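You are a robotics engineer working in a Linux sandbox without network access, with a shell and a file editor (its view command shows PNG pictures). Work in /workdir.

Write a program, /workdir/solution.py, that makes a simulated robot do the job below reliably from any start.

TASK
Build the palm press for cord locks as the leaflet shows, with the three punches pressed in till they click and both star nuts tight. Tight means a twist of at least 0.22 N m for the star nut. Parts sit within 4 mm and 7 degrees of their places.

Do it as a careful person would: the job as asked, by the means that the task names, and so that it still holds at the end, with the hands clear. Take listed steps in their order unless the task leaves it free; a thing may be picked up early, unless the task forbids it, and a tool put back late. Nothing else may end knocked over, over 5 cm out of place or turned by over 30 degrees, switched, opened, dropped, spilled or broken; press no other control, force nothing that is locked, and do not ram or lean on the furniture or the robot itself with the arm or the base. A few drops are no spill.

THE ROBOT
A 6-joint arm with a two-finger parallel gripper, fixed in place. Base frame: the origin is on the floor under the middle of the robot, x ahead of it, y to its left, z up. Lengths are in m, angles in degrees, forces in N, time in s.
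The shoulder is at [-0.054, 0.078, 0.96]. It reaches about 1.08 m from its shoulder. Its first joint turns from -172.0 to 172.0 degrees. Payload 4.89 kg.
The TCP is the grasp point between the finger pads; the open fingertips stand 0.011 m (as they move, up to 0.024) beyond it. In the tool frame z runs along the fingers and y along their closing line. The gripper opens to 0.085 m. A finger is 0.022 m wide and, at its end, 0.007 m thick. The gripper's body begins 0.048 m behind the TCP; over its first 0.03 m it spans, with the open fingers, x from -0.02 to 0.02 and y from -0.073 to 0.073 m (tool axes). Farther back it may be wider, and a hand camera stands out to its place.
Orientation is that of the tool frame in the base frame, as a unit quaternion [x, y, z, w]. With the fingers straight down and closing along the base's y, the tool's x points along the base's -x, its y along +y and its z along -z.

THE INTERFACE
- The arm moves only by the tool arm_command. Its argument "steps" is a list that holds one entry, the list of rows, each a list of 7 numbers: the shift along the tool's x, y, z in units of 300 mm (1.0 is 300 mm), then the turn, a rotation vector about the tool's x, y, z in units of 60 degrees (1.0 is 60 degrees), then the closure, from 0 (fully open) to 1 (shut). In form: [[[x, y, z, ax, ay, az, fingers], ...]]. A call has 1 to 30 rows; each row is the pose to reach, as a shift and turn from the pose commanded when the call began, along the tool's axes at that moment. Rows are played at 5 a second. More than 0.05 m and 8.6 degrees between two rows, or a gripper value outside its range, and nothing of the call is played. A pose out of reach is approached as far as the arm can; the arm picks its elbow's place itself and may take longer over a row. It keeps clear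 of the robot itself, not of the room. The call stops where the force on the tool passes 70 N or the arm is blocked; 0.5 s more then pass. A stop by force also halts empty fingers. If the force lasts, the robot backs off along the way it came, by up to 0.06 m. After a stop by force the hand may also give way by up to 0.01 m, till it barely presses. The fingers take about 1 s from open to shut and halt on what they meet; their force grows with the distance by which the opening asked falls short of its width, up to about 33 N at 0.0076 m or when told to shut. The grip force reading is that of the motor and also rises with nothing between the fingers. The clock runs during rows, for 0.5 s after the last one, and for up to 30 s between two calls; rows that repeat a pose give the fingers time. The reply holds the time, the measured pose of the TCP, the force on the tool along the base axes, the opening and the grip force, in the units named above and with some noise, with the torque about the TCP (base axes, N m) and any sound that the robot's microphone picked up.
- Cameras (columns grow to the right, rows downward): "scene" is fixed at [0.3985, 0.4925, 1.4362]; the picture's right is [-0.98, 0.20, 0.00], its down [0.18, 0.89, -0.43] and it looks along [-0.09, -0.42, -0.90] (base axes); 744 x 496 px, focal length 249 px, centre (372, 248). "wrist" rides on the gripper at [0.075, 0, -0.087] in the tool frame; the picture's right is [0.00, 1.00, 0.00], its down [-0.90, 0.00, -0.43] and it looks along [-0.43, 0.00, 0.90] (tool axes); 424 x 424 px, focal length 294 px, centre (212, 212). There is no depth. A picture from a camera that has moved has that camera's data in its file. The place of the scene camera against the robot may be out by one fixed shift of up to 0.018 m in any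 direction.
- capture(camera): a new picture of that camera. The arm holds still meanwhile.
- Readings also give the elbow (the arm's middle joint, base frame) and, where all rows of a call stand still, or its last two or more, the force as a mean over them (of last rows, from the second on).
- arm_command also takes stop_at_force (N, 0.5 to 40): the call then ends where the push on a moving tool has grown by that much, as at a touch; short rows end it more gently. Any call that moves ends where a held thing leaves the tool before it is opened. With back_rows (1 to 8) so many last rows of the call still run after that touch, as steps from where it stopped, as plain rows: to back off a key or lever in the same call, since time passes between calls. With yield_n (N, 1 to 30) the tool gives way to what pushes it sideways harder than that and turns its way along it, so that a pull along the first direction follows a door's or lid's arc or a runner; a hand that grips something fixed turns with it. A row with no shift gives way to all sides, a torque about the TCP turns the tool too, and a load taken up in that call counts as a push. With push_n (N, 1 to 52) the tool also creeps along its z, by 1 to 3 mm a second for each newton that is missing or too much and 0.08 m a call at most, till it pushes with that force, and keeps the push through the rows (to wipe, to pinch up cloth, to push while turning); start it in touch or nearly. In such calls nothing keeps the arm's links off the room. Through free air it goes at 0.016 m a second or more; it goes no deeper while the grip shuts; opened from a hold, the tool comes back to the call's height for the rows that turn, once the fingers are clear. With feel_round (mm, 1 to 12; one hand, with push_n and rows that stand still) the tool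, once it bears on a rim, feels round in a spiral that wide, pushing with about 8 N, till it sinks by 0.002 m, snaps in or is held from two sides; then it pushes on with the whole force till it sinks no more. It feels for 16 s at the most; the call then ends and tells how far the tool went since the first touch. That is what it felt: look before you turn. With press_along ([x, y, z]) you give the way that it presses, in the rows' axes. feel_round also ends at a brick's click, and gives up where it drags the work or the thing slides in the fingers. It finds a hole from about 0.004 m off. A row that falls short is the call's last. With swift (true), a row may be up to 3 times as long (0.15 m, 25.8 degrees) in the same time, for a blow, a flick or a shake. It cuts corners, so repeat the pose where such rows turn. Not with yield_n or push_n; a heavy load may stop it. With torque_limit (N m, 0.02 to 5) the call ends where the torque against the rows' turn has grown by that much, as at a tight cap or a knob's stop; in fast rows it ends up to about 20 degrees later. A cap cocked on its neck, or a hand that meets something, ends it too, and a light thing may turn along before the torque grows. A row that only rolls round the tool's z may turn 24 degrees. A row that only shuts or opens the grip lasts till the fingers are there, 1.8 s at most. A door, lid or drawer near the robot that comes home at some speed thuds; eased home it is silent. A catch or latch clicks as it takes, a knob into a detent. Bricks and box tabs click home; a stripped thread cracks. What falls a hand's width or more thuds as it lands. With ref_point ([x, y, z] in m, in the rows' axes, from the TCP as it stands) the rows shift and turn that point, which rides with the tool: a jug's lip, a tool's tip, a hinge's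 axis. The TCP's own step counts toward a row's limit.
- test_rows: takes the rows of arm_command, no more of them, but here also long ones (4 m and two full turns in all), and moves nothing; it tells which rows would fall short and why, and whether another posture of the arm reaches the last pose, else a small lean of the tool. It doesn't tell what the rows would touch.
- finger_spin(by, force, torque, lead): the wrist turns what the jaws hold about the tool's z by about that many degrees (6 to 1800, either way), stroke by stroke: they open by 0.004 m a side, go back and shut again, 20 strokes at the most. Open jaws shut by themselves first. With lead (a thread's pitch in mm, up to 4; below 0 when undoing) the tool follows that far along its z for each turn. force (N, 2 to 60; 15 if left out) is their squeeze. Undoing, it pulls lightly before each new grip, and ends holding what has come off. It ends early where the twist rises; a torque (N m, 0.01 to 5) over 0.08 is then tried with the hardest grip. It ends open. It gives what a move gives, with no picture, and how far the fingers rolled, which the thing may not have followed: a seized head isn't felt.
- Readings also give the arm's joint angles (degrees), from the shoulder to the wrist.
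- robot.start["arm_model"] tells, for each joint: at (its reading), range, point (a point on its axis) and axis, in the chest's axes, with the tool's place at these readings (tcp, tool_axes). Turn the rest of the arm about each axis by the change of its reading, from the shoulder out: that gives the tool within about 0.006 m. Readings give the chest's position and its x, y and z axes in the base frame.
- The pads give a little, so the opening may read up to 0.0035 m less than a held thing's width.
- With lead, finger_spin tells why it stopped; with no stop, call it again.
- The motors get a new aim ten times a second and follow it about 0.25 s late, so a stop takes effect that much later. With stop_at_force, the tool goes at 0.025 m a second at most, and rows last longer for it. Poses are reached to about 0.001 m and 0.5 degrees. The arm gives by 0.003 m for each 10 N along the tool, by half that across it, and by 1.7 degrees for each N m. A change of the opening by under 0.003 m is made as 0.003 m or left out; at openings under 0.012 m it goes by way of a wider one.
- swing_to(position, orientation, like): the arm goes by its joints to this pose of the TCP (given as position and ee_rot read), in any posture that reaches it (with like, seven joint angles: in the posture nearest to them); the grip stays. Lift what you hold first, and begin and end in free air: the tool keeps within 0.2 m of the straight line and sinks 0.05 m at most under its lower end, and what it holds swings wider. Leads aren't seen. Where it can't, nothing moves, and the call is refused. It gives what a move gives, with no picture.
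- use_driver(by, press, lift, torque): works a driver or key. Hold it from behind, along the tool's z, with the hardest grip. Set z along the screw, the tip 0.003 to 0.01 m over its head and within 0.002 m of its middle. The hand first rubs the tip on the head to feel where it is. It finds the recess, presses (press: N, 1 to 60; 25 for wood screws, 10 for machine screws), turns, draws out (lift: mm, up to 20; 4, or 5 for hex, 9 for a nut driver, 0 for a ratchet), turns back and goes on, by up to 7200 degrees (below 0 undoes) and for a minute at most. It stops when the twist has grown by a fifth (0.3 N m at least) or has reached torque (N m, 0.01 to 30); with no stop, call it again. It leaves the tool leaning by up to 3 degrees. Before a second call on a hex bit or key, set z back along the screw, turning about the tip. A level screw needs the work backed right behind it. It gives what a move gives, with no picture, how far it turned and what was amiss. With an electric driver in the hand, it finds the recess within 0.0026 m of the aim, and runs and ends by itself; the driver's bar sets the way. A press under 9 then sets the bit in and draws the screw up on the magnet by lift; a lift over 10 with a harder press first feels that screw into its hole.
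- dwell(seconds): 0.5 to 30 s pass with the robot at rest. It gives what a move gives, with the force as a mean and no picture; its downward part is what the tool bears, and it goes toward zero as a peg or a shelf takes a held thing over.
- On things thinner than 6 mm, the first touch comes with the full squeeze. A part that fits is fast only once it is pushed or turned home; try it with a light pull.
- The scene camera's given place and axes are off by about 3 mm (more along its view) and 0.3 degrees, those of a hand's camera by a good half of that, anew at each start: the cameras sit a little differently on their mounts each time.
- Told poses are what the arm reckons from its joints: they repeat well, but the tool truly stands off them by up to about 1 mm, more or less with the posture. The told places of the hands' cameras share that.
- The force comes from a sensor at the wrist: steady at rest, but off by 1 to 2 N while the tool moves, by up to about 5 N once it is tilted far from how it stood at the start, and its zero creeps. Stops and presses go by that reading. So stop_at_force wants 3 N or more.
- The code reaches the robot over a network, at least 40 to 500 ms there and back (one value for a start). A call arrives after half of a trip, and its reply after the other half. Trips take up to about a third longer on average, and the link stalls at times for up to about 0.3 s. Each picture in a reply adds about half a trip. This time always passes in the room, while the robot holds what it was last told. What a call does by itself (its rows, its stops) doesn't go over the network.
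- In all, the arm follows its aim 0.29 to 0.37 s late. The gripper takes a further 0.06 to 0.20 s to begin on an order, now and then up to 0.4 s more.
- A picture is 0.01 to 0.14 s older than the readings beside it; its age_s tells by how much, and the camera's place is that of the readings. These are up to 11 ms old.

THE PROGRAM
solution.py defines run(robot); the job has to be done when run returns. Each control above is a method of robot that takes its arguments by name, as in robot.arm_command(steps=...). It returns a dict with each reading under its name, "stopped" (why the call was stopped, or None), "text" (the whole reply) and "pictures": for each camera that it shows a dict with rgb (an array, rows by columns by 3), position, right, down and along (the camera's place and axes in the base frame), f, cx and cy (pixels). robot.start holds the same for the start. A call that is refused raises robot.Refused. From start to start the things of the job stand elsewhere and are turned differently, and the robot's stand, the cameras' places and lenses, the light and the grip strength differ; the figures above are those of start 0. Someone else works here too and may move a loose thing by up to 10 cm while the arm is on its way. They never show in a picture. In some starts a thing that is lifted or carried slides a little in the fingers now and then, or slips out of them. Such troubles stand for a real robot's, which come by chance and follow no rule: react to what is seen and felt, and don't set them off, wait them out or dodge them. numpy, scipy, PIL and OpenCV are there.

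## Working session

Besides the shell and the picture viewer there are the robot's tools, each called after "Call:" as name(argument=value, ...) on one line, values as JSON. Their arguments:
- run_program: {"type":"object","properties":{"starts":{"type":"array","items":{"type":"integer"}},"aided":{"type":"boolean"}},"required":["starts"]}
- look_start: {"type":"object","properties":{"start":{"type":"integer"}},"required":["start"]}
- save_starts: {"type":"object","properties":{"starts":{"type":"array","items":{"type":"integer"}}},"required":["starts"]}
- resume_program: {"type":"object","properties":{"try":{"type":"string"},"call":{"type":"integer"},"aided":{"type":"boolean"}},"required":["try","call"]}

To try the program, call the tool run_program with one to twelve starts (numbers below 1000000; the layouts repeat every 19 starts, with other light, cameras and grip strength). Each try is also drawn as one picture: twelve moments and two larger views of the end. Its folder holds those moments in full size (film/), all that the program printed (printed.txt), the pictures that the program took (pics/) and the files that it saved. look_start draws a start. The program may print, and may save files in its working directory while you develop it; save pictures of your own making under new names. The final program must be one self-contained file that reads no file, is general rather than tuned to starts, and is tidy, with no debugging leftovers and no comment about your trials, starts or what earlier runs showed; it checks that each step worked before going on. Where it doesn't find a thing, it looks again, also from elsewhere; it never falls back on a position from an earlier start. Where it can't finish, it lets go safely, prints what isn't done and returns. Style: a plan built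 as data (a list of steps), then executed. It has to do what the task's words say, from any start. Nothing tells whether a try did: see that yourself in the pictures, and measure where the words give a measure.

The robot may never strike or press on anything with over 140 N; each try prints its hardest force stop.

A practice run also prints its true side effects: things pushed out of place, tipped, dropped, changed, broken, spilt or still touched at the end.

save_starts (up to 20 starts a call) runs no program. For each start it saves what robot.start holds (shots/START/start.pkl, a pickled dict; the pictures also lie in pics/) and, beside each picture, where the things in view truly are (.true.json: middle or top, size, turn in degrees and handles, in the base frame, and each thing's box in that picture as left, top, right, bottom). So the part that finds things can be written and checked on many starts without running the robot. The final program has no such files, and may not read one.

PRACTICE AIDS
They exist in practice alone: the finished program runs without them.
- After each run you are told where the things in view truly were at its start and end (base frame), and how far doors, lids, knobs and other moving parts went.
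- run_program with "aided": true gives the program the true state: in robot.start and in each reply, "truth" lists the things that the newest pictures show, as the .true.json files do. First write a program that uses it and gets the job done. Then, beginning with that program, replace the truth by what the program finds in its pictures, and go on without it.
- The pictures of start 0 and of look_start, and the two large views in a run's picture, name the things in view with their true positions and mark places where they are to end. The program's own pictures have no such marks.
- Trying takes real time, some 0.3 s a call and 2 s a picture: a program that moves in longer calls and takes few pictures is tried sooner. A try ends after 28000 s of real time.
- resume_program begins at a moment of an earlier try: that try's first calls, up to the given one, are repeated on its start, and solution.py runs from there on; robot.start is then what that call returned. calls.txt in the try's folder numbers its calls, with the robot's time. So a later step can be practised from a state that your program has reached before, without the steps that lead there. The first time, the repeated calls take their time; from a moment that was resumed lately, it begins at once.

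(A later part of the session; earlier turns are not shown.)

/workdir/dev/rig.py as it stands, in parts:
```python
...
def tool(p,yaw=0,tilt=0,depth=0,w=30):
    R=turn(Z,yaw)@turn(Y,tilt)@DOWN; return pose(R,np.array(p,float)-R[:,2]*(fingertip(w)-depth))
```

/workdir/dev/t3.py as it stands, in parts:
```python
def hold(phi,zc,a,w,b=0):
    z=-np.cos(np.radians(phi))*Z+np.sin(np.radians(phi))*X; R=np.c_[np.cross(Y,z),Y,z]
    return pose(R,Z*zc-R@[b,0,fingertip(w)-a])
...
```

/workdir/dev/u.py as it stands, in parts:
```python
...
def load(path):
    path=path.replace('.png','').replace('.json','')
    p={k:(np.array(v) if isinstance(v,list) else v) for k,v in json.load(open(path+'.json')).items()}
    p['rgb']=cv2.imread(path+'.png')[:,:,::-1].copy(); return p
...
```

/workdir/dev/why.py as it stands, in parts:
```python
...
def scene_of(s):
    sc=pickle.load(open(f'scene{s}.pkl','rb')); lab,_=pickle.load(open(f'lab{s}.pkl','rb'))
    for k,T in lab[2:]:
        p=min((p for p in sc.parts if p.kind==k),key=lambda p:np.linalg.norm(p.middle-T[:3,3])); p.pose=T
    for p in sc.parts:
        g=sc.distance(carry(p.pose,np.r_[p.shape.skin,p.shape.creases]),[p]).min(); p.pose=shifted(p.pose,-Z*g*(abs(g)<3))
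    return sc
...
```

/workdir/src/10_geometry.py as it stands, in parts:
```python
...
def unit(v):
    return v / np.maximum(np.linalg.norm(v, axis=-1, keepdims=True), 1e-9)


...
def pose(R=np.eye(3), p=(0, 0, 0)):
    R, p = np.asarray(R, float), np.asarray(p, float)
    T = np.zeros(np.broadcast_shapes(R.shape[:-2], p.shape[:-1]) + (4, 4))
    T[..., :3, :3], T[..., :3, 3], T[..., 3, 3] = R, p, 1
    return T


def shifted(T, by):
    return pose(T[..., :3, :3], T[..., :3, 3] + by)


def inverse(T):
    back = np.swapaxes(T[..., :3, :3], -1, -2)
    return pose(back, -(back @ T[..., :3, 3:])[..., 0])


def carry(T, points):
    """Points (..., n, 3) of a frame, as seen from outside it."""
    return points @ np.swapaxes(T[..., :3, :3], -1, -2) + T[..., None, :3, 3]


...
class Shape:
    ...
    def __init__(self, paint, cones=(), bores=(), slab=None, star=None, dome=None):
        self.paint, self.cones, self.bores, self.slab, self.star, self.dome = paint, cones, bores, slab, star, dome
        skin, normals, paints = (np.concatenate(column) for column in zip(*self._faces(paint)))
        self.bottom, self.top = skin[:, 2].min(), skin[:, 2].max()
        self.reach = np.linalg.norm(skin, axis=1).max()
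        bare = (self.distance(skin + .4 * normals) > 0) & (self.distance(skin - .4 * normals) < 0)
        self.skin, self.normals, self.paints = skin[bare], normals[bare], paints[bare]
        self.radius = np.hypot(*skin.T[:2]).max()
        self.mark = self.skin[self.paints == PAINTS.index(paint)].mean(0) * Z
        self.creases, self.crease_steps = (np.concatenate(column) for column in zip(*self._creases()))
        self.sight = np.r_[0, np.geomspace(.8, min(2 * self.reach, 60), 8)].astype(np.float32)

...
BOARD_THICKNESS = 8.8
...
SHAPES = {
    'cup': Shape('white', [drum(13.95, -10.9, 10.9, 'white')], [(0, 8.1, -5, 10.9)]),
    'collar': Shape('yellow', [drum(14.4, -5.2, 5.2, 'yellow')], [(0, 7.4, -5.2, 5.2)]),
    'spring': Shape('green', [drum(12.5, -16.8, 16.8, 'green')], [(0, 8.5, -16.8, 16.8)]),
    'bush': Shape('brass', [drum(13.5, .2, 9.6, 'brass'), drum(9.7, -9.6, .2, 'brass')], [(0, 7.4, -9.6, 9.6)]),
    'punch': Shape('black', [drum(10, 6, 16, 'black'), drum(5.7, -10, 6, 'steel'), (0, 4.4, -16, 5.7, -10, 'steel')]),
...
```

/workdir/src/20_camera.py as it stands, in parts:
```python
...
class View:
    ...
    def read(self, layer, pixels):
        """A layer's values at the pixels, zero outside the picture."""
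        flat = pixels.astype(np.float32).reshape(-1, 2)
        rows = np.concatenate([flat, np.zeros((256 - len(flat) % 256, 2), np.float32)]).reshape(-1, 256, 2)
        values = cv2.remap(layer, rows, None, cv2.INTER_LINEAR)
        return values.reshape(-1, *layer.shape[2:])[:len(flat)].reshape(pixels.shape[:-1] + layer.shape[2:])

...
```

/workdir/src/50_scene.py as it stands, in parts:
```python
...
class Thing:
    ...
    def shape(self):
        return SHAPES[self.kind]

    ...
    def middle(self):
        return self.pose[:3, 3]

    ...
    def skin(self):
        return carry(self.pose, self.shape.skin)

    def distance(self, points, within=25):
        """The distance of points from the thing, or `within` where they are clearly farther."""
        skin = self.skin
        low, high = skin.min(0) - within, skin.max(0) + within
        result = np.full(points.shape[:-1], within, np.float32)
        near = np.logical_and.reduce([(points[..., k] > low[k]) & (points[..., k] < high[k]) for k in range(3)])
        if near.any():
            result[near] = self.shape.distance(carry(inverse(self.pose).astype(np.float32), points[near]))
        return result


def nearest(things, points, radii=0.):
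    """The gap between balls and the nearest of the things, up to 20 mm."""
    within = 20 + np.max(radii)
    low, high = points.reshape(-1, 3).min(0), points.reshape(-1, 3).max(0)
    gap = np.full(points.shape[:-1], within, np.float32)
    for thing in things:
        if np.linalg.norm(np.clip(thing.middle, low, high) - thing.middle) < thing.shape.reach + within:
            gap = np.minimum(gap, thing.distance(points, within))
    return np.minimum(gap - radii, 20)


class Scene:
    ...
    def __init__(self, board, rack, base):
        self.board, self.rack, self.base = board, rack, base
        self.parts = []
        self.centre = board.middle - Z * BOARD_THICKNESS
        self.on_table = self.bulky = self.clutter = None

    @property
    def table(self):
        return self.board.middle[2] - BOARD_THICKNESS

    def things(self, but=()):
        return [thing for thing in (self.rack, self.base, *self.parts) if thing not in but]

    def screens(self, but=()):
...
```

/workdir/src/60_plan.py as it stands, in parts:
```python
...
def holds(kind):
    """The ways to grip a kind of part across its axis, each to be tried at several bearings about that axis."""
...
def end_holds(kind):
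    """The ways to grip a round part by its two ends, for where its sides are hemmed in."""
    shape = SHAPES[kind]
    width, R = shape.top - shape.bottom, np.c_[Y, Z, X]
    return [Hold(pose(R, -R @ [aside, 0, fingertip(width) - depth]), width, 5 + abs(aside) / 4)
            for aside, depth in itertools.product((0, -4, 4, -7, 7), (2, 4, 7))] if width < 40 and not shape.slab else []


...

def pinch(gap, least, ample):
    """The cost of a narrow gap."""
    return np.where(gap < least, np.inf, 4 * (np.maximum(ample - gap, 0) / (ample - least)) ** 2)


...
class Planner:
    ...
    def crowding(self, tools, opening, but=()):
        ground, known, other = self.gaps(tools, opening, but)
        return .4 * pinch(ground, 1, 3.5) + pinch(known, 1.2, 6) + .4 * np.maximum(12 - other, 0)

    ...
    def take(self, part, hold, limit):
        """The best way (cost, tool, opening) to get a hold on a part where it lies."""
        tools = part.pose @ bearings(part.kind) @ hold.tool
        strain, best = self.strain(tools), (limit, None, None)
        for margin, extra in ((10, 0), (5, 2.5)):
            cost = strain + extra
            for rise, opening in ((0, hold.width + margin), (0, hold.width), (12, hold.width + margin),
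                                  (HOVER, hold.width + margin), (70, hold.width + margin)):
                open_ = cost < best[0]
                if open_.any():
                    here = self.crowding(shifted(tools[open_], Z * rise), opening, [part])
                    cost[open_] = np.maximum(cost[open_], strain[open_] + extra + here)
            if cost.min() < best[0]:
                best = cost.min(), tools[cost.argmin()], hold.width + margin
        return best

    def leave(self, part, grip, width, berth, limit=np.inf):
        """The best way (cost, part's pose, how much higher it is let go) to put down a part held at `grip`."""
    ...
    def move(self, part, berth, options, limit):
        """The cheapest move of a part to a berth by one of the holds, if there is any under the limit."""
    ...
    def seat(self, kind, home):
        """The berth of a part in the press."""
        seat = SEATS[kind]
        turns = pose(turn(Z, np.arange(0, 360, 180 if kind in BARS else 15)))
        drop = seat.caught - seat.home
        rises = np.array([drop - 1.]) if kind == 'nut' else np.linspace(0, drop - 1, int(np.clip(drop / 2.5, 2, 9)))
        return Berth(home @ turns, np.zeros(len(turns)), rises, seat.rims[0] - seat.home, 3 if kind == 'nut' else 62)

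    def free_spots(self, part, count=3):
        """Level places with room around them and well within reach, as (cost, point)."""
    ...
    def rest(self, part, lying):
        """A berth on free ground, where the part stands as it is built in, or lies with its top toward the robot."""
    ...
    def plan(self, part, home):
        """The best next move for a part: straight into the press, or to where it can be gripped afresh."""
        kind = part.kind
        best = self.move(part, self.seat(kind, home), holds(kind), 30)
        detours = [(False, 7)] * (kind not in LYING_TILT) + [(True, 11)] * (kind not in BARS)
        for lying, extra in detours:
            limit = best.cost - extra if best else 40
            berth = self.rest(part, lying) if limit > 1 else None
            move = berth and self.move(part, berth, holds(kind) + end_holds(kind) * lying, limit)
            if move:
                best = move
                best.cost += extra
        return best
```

```bash
cd /workdir/dev && cat > why2.py <<'E'
from why import *
AT={'cup':(0,-40,40),'collar':(-78,78),'spring':(-78,78),'ram':(0,),'bush':(-78,78),'punch':(0,-40,40),'bridge':(0,),'nut':(-78,78),'rod':(0,)}
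for arg in sys.argv[1:]:
    s,kind,n=arg.split(':'); sc=scene_of(int(s)); pl=Planner(sc,kin); done=False
    for k,ats in AT.items():
        for i,at in enumerate(ats):
            p=[p for p in sc.parts if p.kind==k and not p.built][0]; home=sc.base.pose@pose(p=[at,0,SEATS[k].home-SHAPES[k].bottom])
            if k==kind and i==int(n): done=True; break
            p.pose=home; p.built=True
        if done: break
    print(arg,p.middle,p.axis,'spots',[(round(float(c),1),q.round()) for c,q in pl.free_spots(p)])
    H=holds(kind)+end_holds(kind); tk=np.array([pl.take(p,h,60)[0] for h in H]); b=pl.seat(kind,home)
    o=np.argsort(tk)[:5]; print('  takes',len(H),(tk<60).sum(),tk[o],'leave',[round(float(pl.leave(p,inverse(H[k].tool),H[k].width,b)[0]),1) for k in o])
    for ly in (False,True):
        b=pl.rest(p,ly)
        if b: print('  rest',ly,[round(float(pl.leave(p,inverse(H[k].tool),H[k].width,b)[0]),1) for k in o])
E
export OMP_NUM_THREADS=1 OPENBLAS_NUM_THREADS=1; python3 why2.py 35:nut:1 35:nut:0 34:bush:1 21:bush:1
```

```text
35:nut:1 [751.62  59.18 759.72] [0.   0.01 1.  ] spots []
  takes 815 116 [0.12 0.12 0.12 0.12 0.12] leave [inf, inf, inf, inf, inf]
35:nut:0 [ 656.56 -121.63  759.81] [-0.01  0.02  1.  ] spots []
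  takes 815 182 [0. 0. 0. 0. 0.] leave [0.2, 0.2, 0.2, 0.2, 0.2]
34:bush:1 [419.98  82.36 753.63] [-1.    0.02  0.02] spots []
  takes 772 150 [0. 0. 0. 0. 0.] leave [inf, inf, inf, inf, inf]
21:bush:1 [447.28  43.32 750.01] [ 0.1  -0.02 -0.99] spots []
  takes 772 86 [0.03 0.03 0.03 0.03 0.03] leave [inf, inf, inf, inf, inf]
```

```bash
cd /workdir/dev && sed -n 60,111p collect1.py; cat u.py; tail -20 ../runs/013_start15/printed.txt | cut -c1-400; ls ../runs/013_start15 ../runs/013_start15/pics; python3 - <<'E'
import pickle,glob
for s in range(19):
    try:
        d=pickle.load(open(f'../shots/{s}/start.pkl','rb')); print(s,d['position'],d['ee_rot'],d['chest position'])
    except Exception as e: print(s,e)
print(list(d))
E
```

```text
            s.note(s.r.arm_command(steps=[rows.tolist()], **kw)); Ts = Ts[n:]
            if s.last['stopped']: print('stopped', s.last['stopped']); break
        return s.last
    def line(s, T, g=None, step=.045, hold=0, **kw):
        w = Rotation.from_matrix(s.T[:3, :3].T @ T[:3, :3]).as_rotvec(); d = T[:3, 3] - s.T[:3, 3]
        n = max(1, int(np.ceil(max(np.linalg.norm(d) / step, np.degrees(np.linalg.norm(w)) / 8))))
        Ts = [pose(s.T[:3, :3] @ Rotation.from_rotvec(w * i / n).as_matrix(), s.T[:3, 3] + d * i / n) for i in range(1, n + 1)]
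        return s.play(Ts + [T] * hold, g, **kw)
    def joint(s, T, hold=1):
        q0, _ = s.kin.solve(s.T); q1, ok = s.kin.solve(T); assert ok, np.degrees(q1)
        for n in range(1, 200):
            f = np.linspace(0, 1, n + 1)[:, None]
            Ts = s.kin.forward(q0 + (q1 - q0) * f)
            z = s.T[2, 3] + (T[2, 3] - s.T[2, 3]) * f[:, 0]; Ts[:, 2, 3] = np.maximum(Ts[:, 2, 3], z)
            D = np.linalg.inv(Ts[:-1]) @ Ts[1:]
            if np.linalg.norm(D[:, :3, 3], axis=1).max() < .046 and Rotation.from_matrix(D[:, :3, :3]).magnitude().max() < np.radians(8): break
        return s.play(list(Ts[1:]) + [T] * hold)
def view(target, dist, roll, tilt, lean=0., aim=8.):
    """tool pose: camera looks at target; roll about vertical; tool pitched by tilt about its y, leaning outward by lean"""
    target = np.array(target, float); out = unit(target * [1, 1, 0])
    R = turn(np.cross(out, Z_), lean) @ turn(Z_, roll) @ turn(-Y_, tilt) @ DOWN
    a = np.radians(25.4 - aim)
    return pose(R, target - dist * R @ np.array([-np.sin(a), 0, np.cos(a)]) - R @ CAM)
def pick_view(a,target,dist,roll,tilt,aim=8.):
    for lean in (0,8,16,24,32):
        T=view(target,dist,roll,tilt,lean,aim)
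        if a.kin.solve(T)[1] and T[2,3]>0.935: return T
def run(robot):
    a=Arm(robot); log=[]; rng=np.random.default_rng(int(abs(robot.start['position'][0])*1e4))
    def shot():
        r=robot.capture(camera='wrist'); log.append(dict(reading={k:v for k,v in a.last.items() if k not in('pictures','truth')},pic={k:v for k,v in r['pictures']['wrist'].items() if k!='rgb'},truth=r['truth'])); return r
    a.joint(view([0.68,0.25,0.74],0.62,0,4)); r=shot()
    if not np.allclose(a.T[:3,3],view([0.68,0.25,0.74],0.62,0,4)[:3,3],atol=.01): print('short')
    p=r['pictures']['wrist']; im=p['rgb'].astype(float)+1
    m=((im[...,0]/im[...,2]>1.15)&(im[...,0]>im[...,1])&(im[...,0]/im[...,1]<1.5)&(im[...,0]/im[...,2]<2.4)).astype(np.uint8)
    m=cv2.morphologyEx(m,cv2.MORPH_OPEN,np.ones((5,5))); n,lab,st,_=cv2.connectedComponentsWithStats(m); k=1+st[1:,4].argmax()
    v,u=np.nonzero(lab==k); d=p['along']+np.outer((u-212)/p['f'],p['right'])+np.outer((v-212)/p['f'],p['down']); P=p['position']+d*((.749-p['position'][2])/d[:,2:])
    b=(np.percentile(P,1,axis=0)+np.percentile(P,99,axis=0))/2; print('board',b,np.ptp(P,axis=0))
    b=np.array([np.clip(b[0],.55,.8),np.clip(b[1],.18,.32),.745])
    for dx,dy,roll,tilt in ((-.06,-.33,0,-15),(-.06,-.11,-80,-8),(-.06,.11,80,-8),(-.06,.33,0,-15),(.14,.33,30,-5),(.14,.11,-30,-5),(.14,-.11,30,-5),(.14,-.33,-30,-5)):
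        T=pick_view(a,b+[dx,dy,0],.36,roll,tilt)
        if T is None: print('no view',dx,dy); continue
        a.joint(T); shot()
    seen={(t['name'],tuple(t['centre'])):t for l in log for t in l['truth'] if isinstance(t,dict)} if isinstance(log[0]['truth'],list) else {}
    L=sorted(seen.values(),key=lambda t:-(abs(t['tilt'])>5)-rng.random()*1.3)
    L=[t for t in L if t['name'] in('nest cup','stop collar','die spring','guide bush','punch','star nut','push rod','blue bridge','red ram bar')][:7]
    for t in sorted(L,key=lambda t:t['centre'][1]):
        for k in range(30):
            T=pick_view(a,t['centre'],.27+.003*k,rng.uniform(-100,100),rng.uniform(-25,5),aim=rng.uniform(-4,8))
            if T is not None and T[2,3]<1.02 and T[0,3]<b[0]+.25: a.joint(T); shot(); break
    a.joint(view(b+[0,0,.03],.33,0,5)); shot()
    pickle.dump(log,open('log.pkl','wb')); print(len(log),len(seen),sorted({k[0] for k in seen}))
import json, numpy as np, cv2, glob, os
def load(path):
    path=path.replace('.png','').replace('.json','')
    p={k:(np.array(v) if isinstance(v,list) else v) for k,v in json.load(open(path+'.json')).items()}
    p['rgb']=cv2.imread(path+'.png')[:,:,::-1].copy(); return p
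def ray(p,u,v): return p['along']+p['right']*(u-p['cx'])/p['f']+p['down']*(v-p['cy'])/p['f']
def hit(p,u,v,z):
    r=ray(p,u,v); return p['position']+r*(z-p['position'][2])/r[2]
def proj(p,X):
    d=np.asarray(X)-p['position']; z=d@p['along']
    return np.stack([p['cx']+p['f']*(d@p['right'])/z,p['cy']+p['f']*(d@p['down'])/z],-1)
def sheet(ims,cols,path):
    ims=list(ims)
    while len(ims)%cols: ims.append(ims[0]*0)
    cv2.imwrite(path,np.vstack([np.hstack(ims[i:i+cols]) for i in range(0,len(ims),cols)])[:,:,::-1])
 spin [580.2 328.1 912. ] F [-1.   0.4 -0.1] T [-0.11, -0.13, 0.03] w 51.8 0.1 None ['fingers rolled: 1030.0', 'strokes: 7']
{'stopped': None, 'fingers rolled': 1030.0, 'strokes': 7} ['stopped', 'text', 'time', 'position', 'ee_rot', 'contact_force', 'mean force', 'wrist_torque', 'opening', 'gripper_force', 'joint angles', 'elbow', 'chest position', 'chest axes', 'fingers rolled', 'strokes', 'pictures']
 spin [579.9 328.  911.2] F [-1.1  0.1 -0.2] T [-0.03, -0.15, 0.01] w 51.8 0.0 the twist at the wrist rose to the torque asked for ['fingers rolled: 413.0', 'strokes: 5']
{'stopped': 'the twist at the wrist rose to the torque asked for', 'fingers rolled': 413.0, 'strokes': 5} ['stopped', 'text', 'time', 'position', 'ee_rot', 'contact_force', 'mean force', 'wrist_torque', 'opening', 'gripper_force', 'joint angles', 'elbow', 'chest position', 'chest axes', 'fingers rolled', 'strokes', 'pictures']
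rod
 down [603.6 -53.1 840. ] F [-1.1  0.6 -0.1] T [-0.11, -0.13, 0.04] w 49.0 0.1 None []
 grip [603.5 -53.2 840.2] F [-1.1  0.6  1.6] T [-0.09, -0.09, 0.04] w 38.2 37.4 None []
 lift [603.5 -53.  859.1] F [-1.1  0.6 -1. ] T [-0.07, -0.15, 0.01] w 38.2 37.8 None []
 lower [580.2 249.7 927.1] F [-0.1  0.6  0.7] T [-0.07, -0.08, 0.03] w 38.2 37.5 stopped in row 15: the force on the tool changed by as much as was asked; the commanded pose now lies on the row's line, as far along as the tool got []
 open [580.2 249.7 927.1] F [-0.6  0.3  0.5] T [-0.08, -0.12, 0.03] w 46.8 0.1 None []
 touch [580.7 250.1 946.3] F [-0.9  0.6  0.6] T [-0.09, -0.12, 0.02] w 0.0 31.2 stopped in row 4: the force on the tool changed by as much as was asked; the commanded pose now lies on the row's line, as far along as the tool got []
 push 20 [581.9 250.3 946.1] F [-2.8  1.1 18.3] T [0.02, 0.02, 0.02] w 0.0 29.2 None []
 push 35 [581.9 250.7 946. ] F [-3.6  0.9 33.2] T [-0.01, 0.08, 0.02] w 0.0 29.3 None []
 push 50 [582.2 250.8 946. ] F [-6.  -0.1 48.3] T [-0.05, 0.19, 0.01] w 0.0 28.8 None []
 back [581.6 250.6 946.1] F [-2.   0.2 16.7] T [0.03, -0.05, 0.03] w 0.0 28.7 None []
 back [581.1 249.7 963.7] F [-1.1  0.3 -0.3] T [-0.04, -0.14, 0.02] w 0.0 31.3 None []
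../runs/013_start15:
calls.txt
film
film.png
pics
printed.txt
solution.py

../runs/013_start15/pics:
191_wrist.json
191_wrist.png
196_wrist.json
196_wrist.png
203_wrist.json
203_wrist.png
206_wrist.json
206_wrist.png
210_wrist.json
210_wrist.png
221_wrist.json
221_wrist.png
0 [0.2648, 0.5339, 1.096] [0.001, 1.0, 0.0, 0.0] [-0.0001, 0.0, 0.9598]
1 [0.5289, 0.3114, 1.0812] [0.0, 1.0, 0.0, 0.0] [0.0001, -0.0002, 0.96]
2 [0.3024, 0.3536, 1.0206] [-0.001, 1.0, 0.0, 0.0] [-0.0001, -0.0001, 0.9599]
3 [0.5396, 0.1511, 1.0407] [0.0, 1.0, 0.002, 0.0] [-0.0, -0.0, 0.9599]
4 [0.4063, 0.2559, 1.0504] [0.0, 1.0, 0.0, -0.001] [-0.0001, -0.0, 0.9599]
5 [0.5, -0.176, 1.0166] [0.0, 1.0, 0.0, 0.0] [0.0001, -0.0001, 0.9599]
6 [0.3618, 0.4308, 1.0693] [-0.001, 1.0, 0.0, 0.0] [-0.0001, -0.0, 0.9599]
7 [0.4314, 0.4289, 1.0622] [0.0, 1.0, 0.001, 0.0] [0.0, -0.0, 0.9599]
8 [0.5385, 0.2884, 0.9989] [-0.001, 1.0, 0.0, 0.0] [0.0, -0.0, 0.9599]
9 [0.4566, -0.1002, 1.0487] [0.0, 1.0, 0.0, 0.0] [-0.0002, -0.0001, 0.96]
10 [0.6247, 0.0785, 1.1015] [0.0, 1.0, 0.0, 0.001] [-0.0001, 0.0001, 0.96]
11 [0.3422, 0.3317, 1.0052] [0.001, 1.0, 0.0, -0.001] [0.0, 0.0002, 0.9598]
12 [0.5327, -0.1753, 1.038] [0.0, 1.0, 0.0, 0.0] [0.0001, 0.0001, 0.9601]
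13 [0.3149, 0.3489, 1.0949] [-0.001, 1.0, 0.001, 0.001] [-0.0, -0.0, 0.9599]
14 [0.4593, 0.209, 1.0748] [0.004, 1.0, 0.001, -0.001] [0.0, 0.0, 0.9601]
15 [0.3362, 0.3665, 0.9964] [0.001, 1.0, -0.001, -0.001] [0.0, 0.0, 0.96]
16 [0.5558, 0.0761, 1.0678] [0.0, 1.0, 0.0, 0.0] [0.0001, 0.0001, 0.96]
17 [0.1142, 0.4416, 1.0676] [0.0, 1.0, 0.0, 0.0] [-0.0, 0.0001, 0.9601]
18 [0.534, 0.1991, 1.0878] [0.0, 1.0, 0.0, 0.001] [-0.0, -0.0002, 0.9601]
['stopped', 'text', 'time', 'position', 'ee_rot', 'contact_force', 'wrist_torque', 'opening', 'gripper_force', 'joint angles', 'elbow', 'chest position', 'chest axes', 'pictures', 'arm_model']
```

```bash
cd /workdir && grep -h -i "heard\|snap" runs/01*/printed.txt | cut -c1-330 | head -5; python3 - <<'E'
import re
p='src/50_scene.py'; s=open(p).read()
s=s.replace("""        self.parts = []
        self.centre = board.middle - Z * BOARD_THICKNESS
        self.on_table = self.bulky = self.clutter = None

    @property
    def table(self):
        return self.board.middle[2] - BOARD_THICKNESS
""","""        self.parts = []
        self.on_table = self.bulky = self.clutter = None

    @property
    def centre(self):
        return self.board.middle - Z * BOARD_THICKNESS

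    @property
    def table(self):
        return self.centre[2]
""")
open(p,'w').write(s)
p='src/60_plan.py'; s=open(p).read()
s=s.replace('''def pinch(gap, least, ample):''','''def backed(tools, distance):
    """Tool poses drawn back from a part as nearly upward as the open fingers allow."""
    y = tools[..., :3, 1]
    return shifted(tools, distance * unit(Z - y * y[..., 2:]))


def pinch(gap, least, ample):''')
s=s.replace("here = self.crowding(shifted(tools[open_], Z * rise), opening, [part])\n                    cost[open_]","here = self.crowding(backed(tools[open_], rise), opening, [part])\n                    cost[open_]")
s=s.replace("here = self.crowding(shifted(tools[open_], Z * rise), opening, [part])\n                crowding[open_]","here = self.crowding(backed(tools[open_], rise), opening, [part])\n                crowding[open_]")
s=s.replace("""        best = self.move(part, self.seat(kind, home), holds(kind), 30)
""","""        fit = [hold for hold in holds(kind) if kind != 'nut' or abs(hold.tool[0, 3]) + abs(hold.tool[0, 2]) < .01]
        best = self.move(part, self.seat(kind, home), fit, 30)
""")
open(p,'w').write(s)
E
cd dev; export OMP_NUM_THREADS=1 OPENBLAS_NUM_THREADS=1; python3 -m cProfile -s tottime tplan.py 34 | head -24 | cut -c1-420
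```

```text
 press 40 [581.2 251.5 859.1] F [-12.8  -2.9  48.3] T [-0.1, 0.2, 0.01] w 0.0 28.6 None ['heard: snap']
15 75s cup1 S c1 l1/0 r2; cup1 S c2 l1/0 r2; cup1 S c2 l1/0 r2; collar1 S c3 l1/0 r64; collar2 S c3 l2/0 r64; spring0 S c1 l0/0 r37 9s; spring2 S c1 l2/0 r37 8s; ram2 S c1 l2/0 r0; bush1 S c0 l1/0 r11; bush89 P90 c11 l15/0 r0 S c3 l45/45 r11; punch78 S c7 l30/52 r12 5s; punch78 P78 c22 l44/41 r0 narrow 13s S c3 l33/45 r12; punch78 P78 c19 l12/12 r2 15s S c3 l33/45 r12; bridge4 S c0 l4/0 r0; nut0 S c0 l0/0 r8; nut2 S 
         23842004 function calls (23825873 primitive calls) in 75.292 seconds

   Ordered by: internal time

   ncalls  tottime  percall  cumtime  percall filename:lineno(function)
   840287   33.926    0.000   33.926    0.000 {method 'reduce' of 'numpy.ufunc' objects}
   112389    6.147    0.000   41.592    0.000 50_scene.py:34(distance)
   195595    5.813    0.000    6.109    0.000 10_geometry.py:42(carry)
    73640    3.014    0.000    5.545    0.000 10_geometry.py:100(distance)
    38342    1.902    0.000   56.972    0.001 50_scene.py:45(nearest)
    16645    1.671    0.000    5.490    0.000 40_arm.py:22(solve)
   447210    1.496    0.000    1.627    0.000 _methods.py:98(_clip)
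    19154    1.473    0.000    3.203    0.000 50_scene.py:88(_cells)
    88229    1.235    0.000    3.958    0.000 numeric.py:1556(cross)
    19150    1.184    0.000    4.459    0.000 50_scene.py:92(clutter_distance)
   567820    1.065    0.000    1.665    0.000 numeric.py:1420(normalize_axis_tuple)
   410017    1.017    0.000    1.830    0.000 _linalg.py:2623(norm)
   448799    0.936    0.000    0.936    0.000 10_geometry.py:62(<genexpr>)
   283841    0.761    0.000    2.771    0.000 numeric.py:1482(moveaxis)
     9573    0.742    0.000    2.807    0.000 40_arm.py:42(chain)
   139518    0.733    0.000    2.263    0.000 10_geometry.py:60(outside)
   108493    0.538    0.000    1.145    0.000 10_geometry.py:26(pose)
    52440    0.486    0.000    0.546    0.000 shape_base.py:380(stack)
```

```bash
cd /workdir && python3 - <<'E'
p='src/50_scene.py'; s=open(p).read()
s=s.replace("""        skin = self.skin
        low, high = skin.min(0) - within, skin.max(0) + within
""","""        corners = carry(self.pose, self.shape.corners)
        low, high = corners.min(0) - within, corners.max(0) + within
""")
s=s.replace("""    low, high = points.reshape(-1, 3).min(0), points.reshape(-1, 3).max(0)
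""","""    low, high = np.array([(points[..., k].min(), points[..., k].max()) for k in range(3)]).T
""")
s=s.replace("np.linalg.norm(np.clip(thing.middle, low, high) - thing.middle)","np.linalg.norm(thing.middle.clip(low, high) - thing.middle)")
open(p,'w').write(s)
p='src/10_geometry.py'; s=open(p).read()
s=s.replace("""        self.reach = np.linalg.norm(skin, axis=1).max()
""","""        self.corners = np.array(list(itertools.product(*zip(skin.min(0), skin.max(0)))))
        self.reach = np.linalg.norm(skin, axis=1).max()
""")
open(p,'w').write(s)
E
cd dev; export OMP_NUM_THREADS=1 OPENBLAS_NUM_THREADS=1; sed -i 's/s==34/s==99/g' tplan.py; (timeout 570 python3 tplan.py 19 20 21 22 23 24 25 26 27 > o1.txt 2>&1 & timeout 570 python3 tplan.py 28 29 30 31 32 33 34 35 36 37 > o2.txt 2>&1; wait); cat o1.txt o2.txt
```

```text
0 17s bush178 P90 c19 l43/45 S c3 l38/52
1 14s punch76 P78 c12 l19/11 S c3 l40/38
2 30s bush174 P90 c17 l54/30 S c3 l45/45; punch79 S c8 l19/60; punch79 S c10 l43/38 narrow; punch76 P78 c42 l46/41 9s S c3 l40/38
3 22s punch79 S c7 l27/52; punch79 P78 c13 l11/11 S c6 l36/45; punch79 P78 c12 l15/3 S c6 l36/45
4 24s punch79 P78 c12 l15/3 4s S c3 l40/38; punch79 S c7 l19/60; bridge22 S c23 l24/12
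5 23s punch79 S c8 l23/60
6 21s punch79 P78 c13 l11/11 S c3 l40/38; punch76 P78 c11 l2/3 S c3 l40/38
7 21s bush179 P90 c18 l44/45 S c3 l45/45; punch78 P78 c11 l3/3 S c3 l40/38; punch79 S c11 l31/52
8 24s punch80 S c9 l44/38; punch79 P78 c20 l11/12 5s S c3 l40/38
9 21s cup90 S c9 l52/38 4s
10 27s cup89 P90 c11 l15/0 S c9 l52/38 4s; punch79 P78 c24 l11/12 narrow 6s S c3 l40/38; punch77 P78 c12 l13/11 S c3 l40/38
11 20s punch78 S c7 l18/60
12 20s bush179 P90 c19 l45/45 S c3 l45/45; rod82 S c8 l22/60
13 18s punch79 P78 c12 l11/11 S c3 l40/38; punch78 S c7 l22/60
14 21s punch79 P78 c11 l4/3 S c3 l40/38; punch79 S c10 l43/38 narrow; nut0 P0 c9 l15/15 S c0 l0/0
15 30s bush89 P90 c11 l15/0 S c3 l45/45; punch78 S c7 l30/52; punch78 P78 c22 l44/41 narrow 5s S c3 l33/45; punch78 P78 c19 l12/12 7s S c3 l33/45
16 19s cup88 P90 c12 l3/0 S c10 l30/60 4s; punch79 S c9 l22/60; nut1 P0 c8 l15/15 S c0 l0/0
17 19s bush179 P90 c19 l44/45 S c3 l45/45; punch78 S c11 l29/52; punch104 P78 c12 l13/26 S c3 l40/38
18 21s punch76 S c7 l21/60
```

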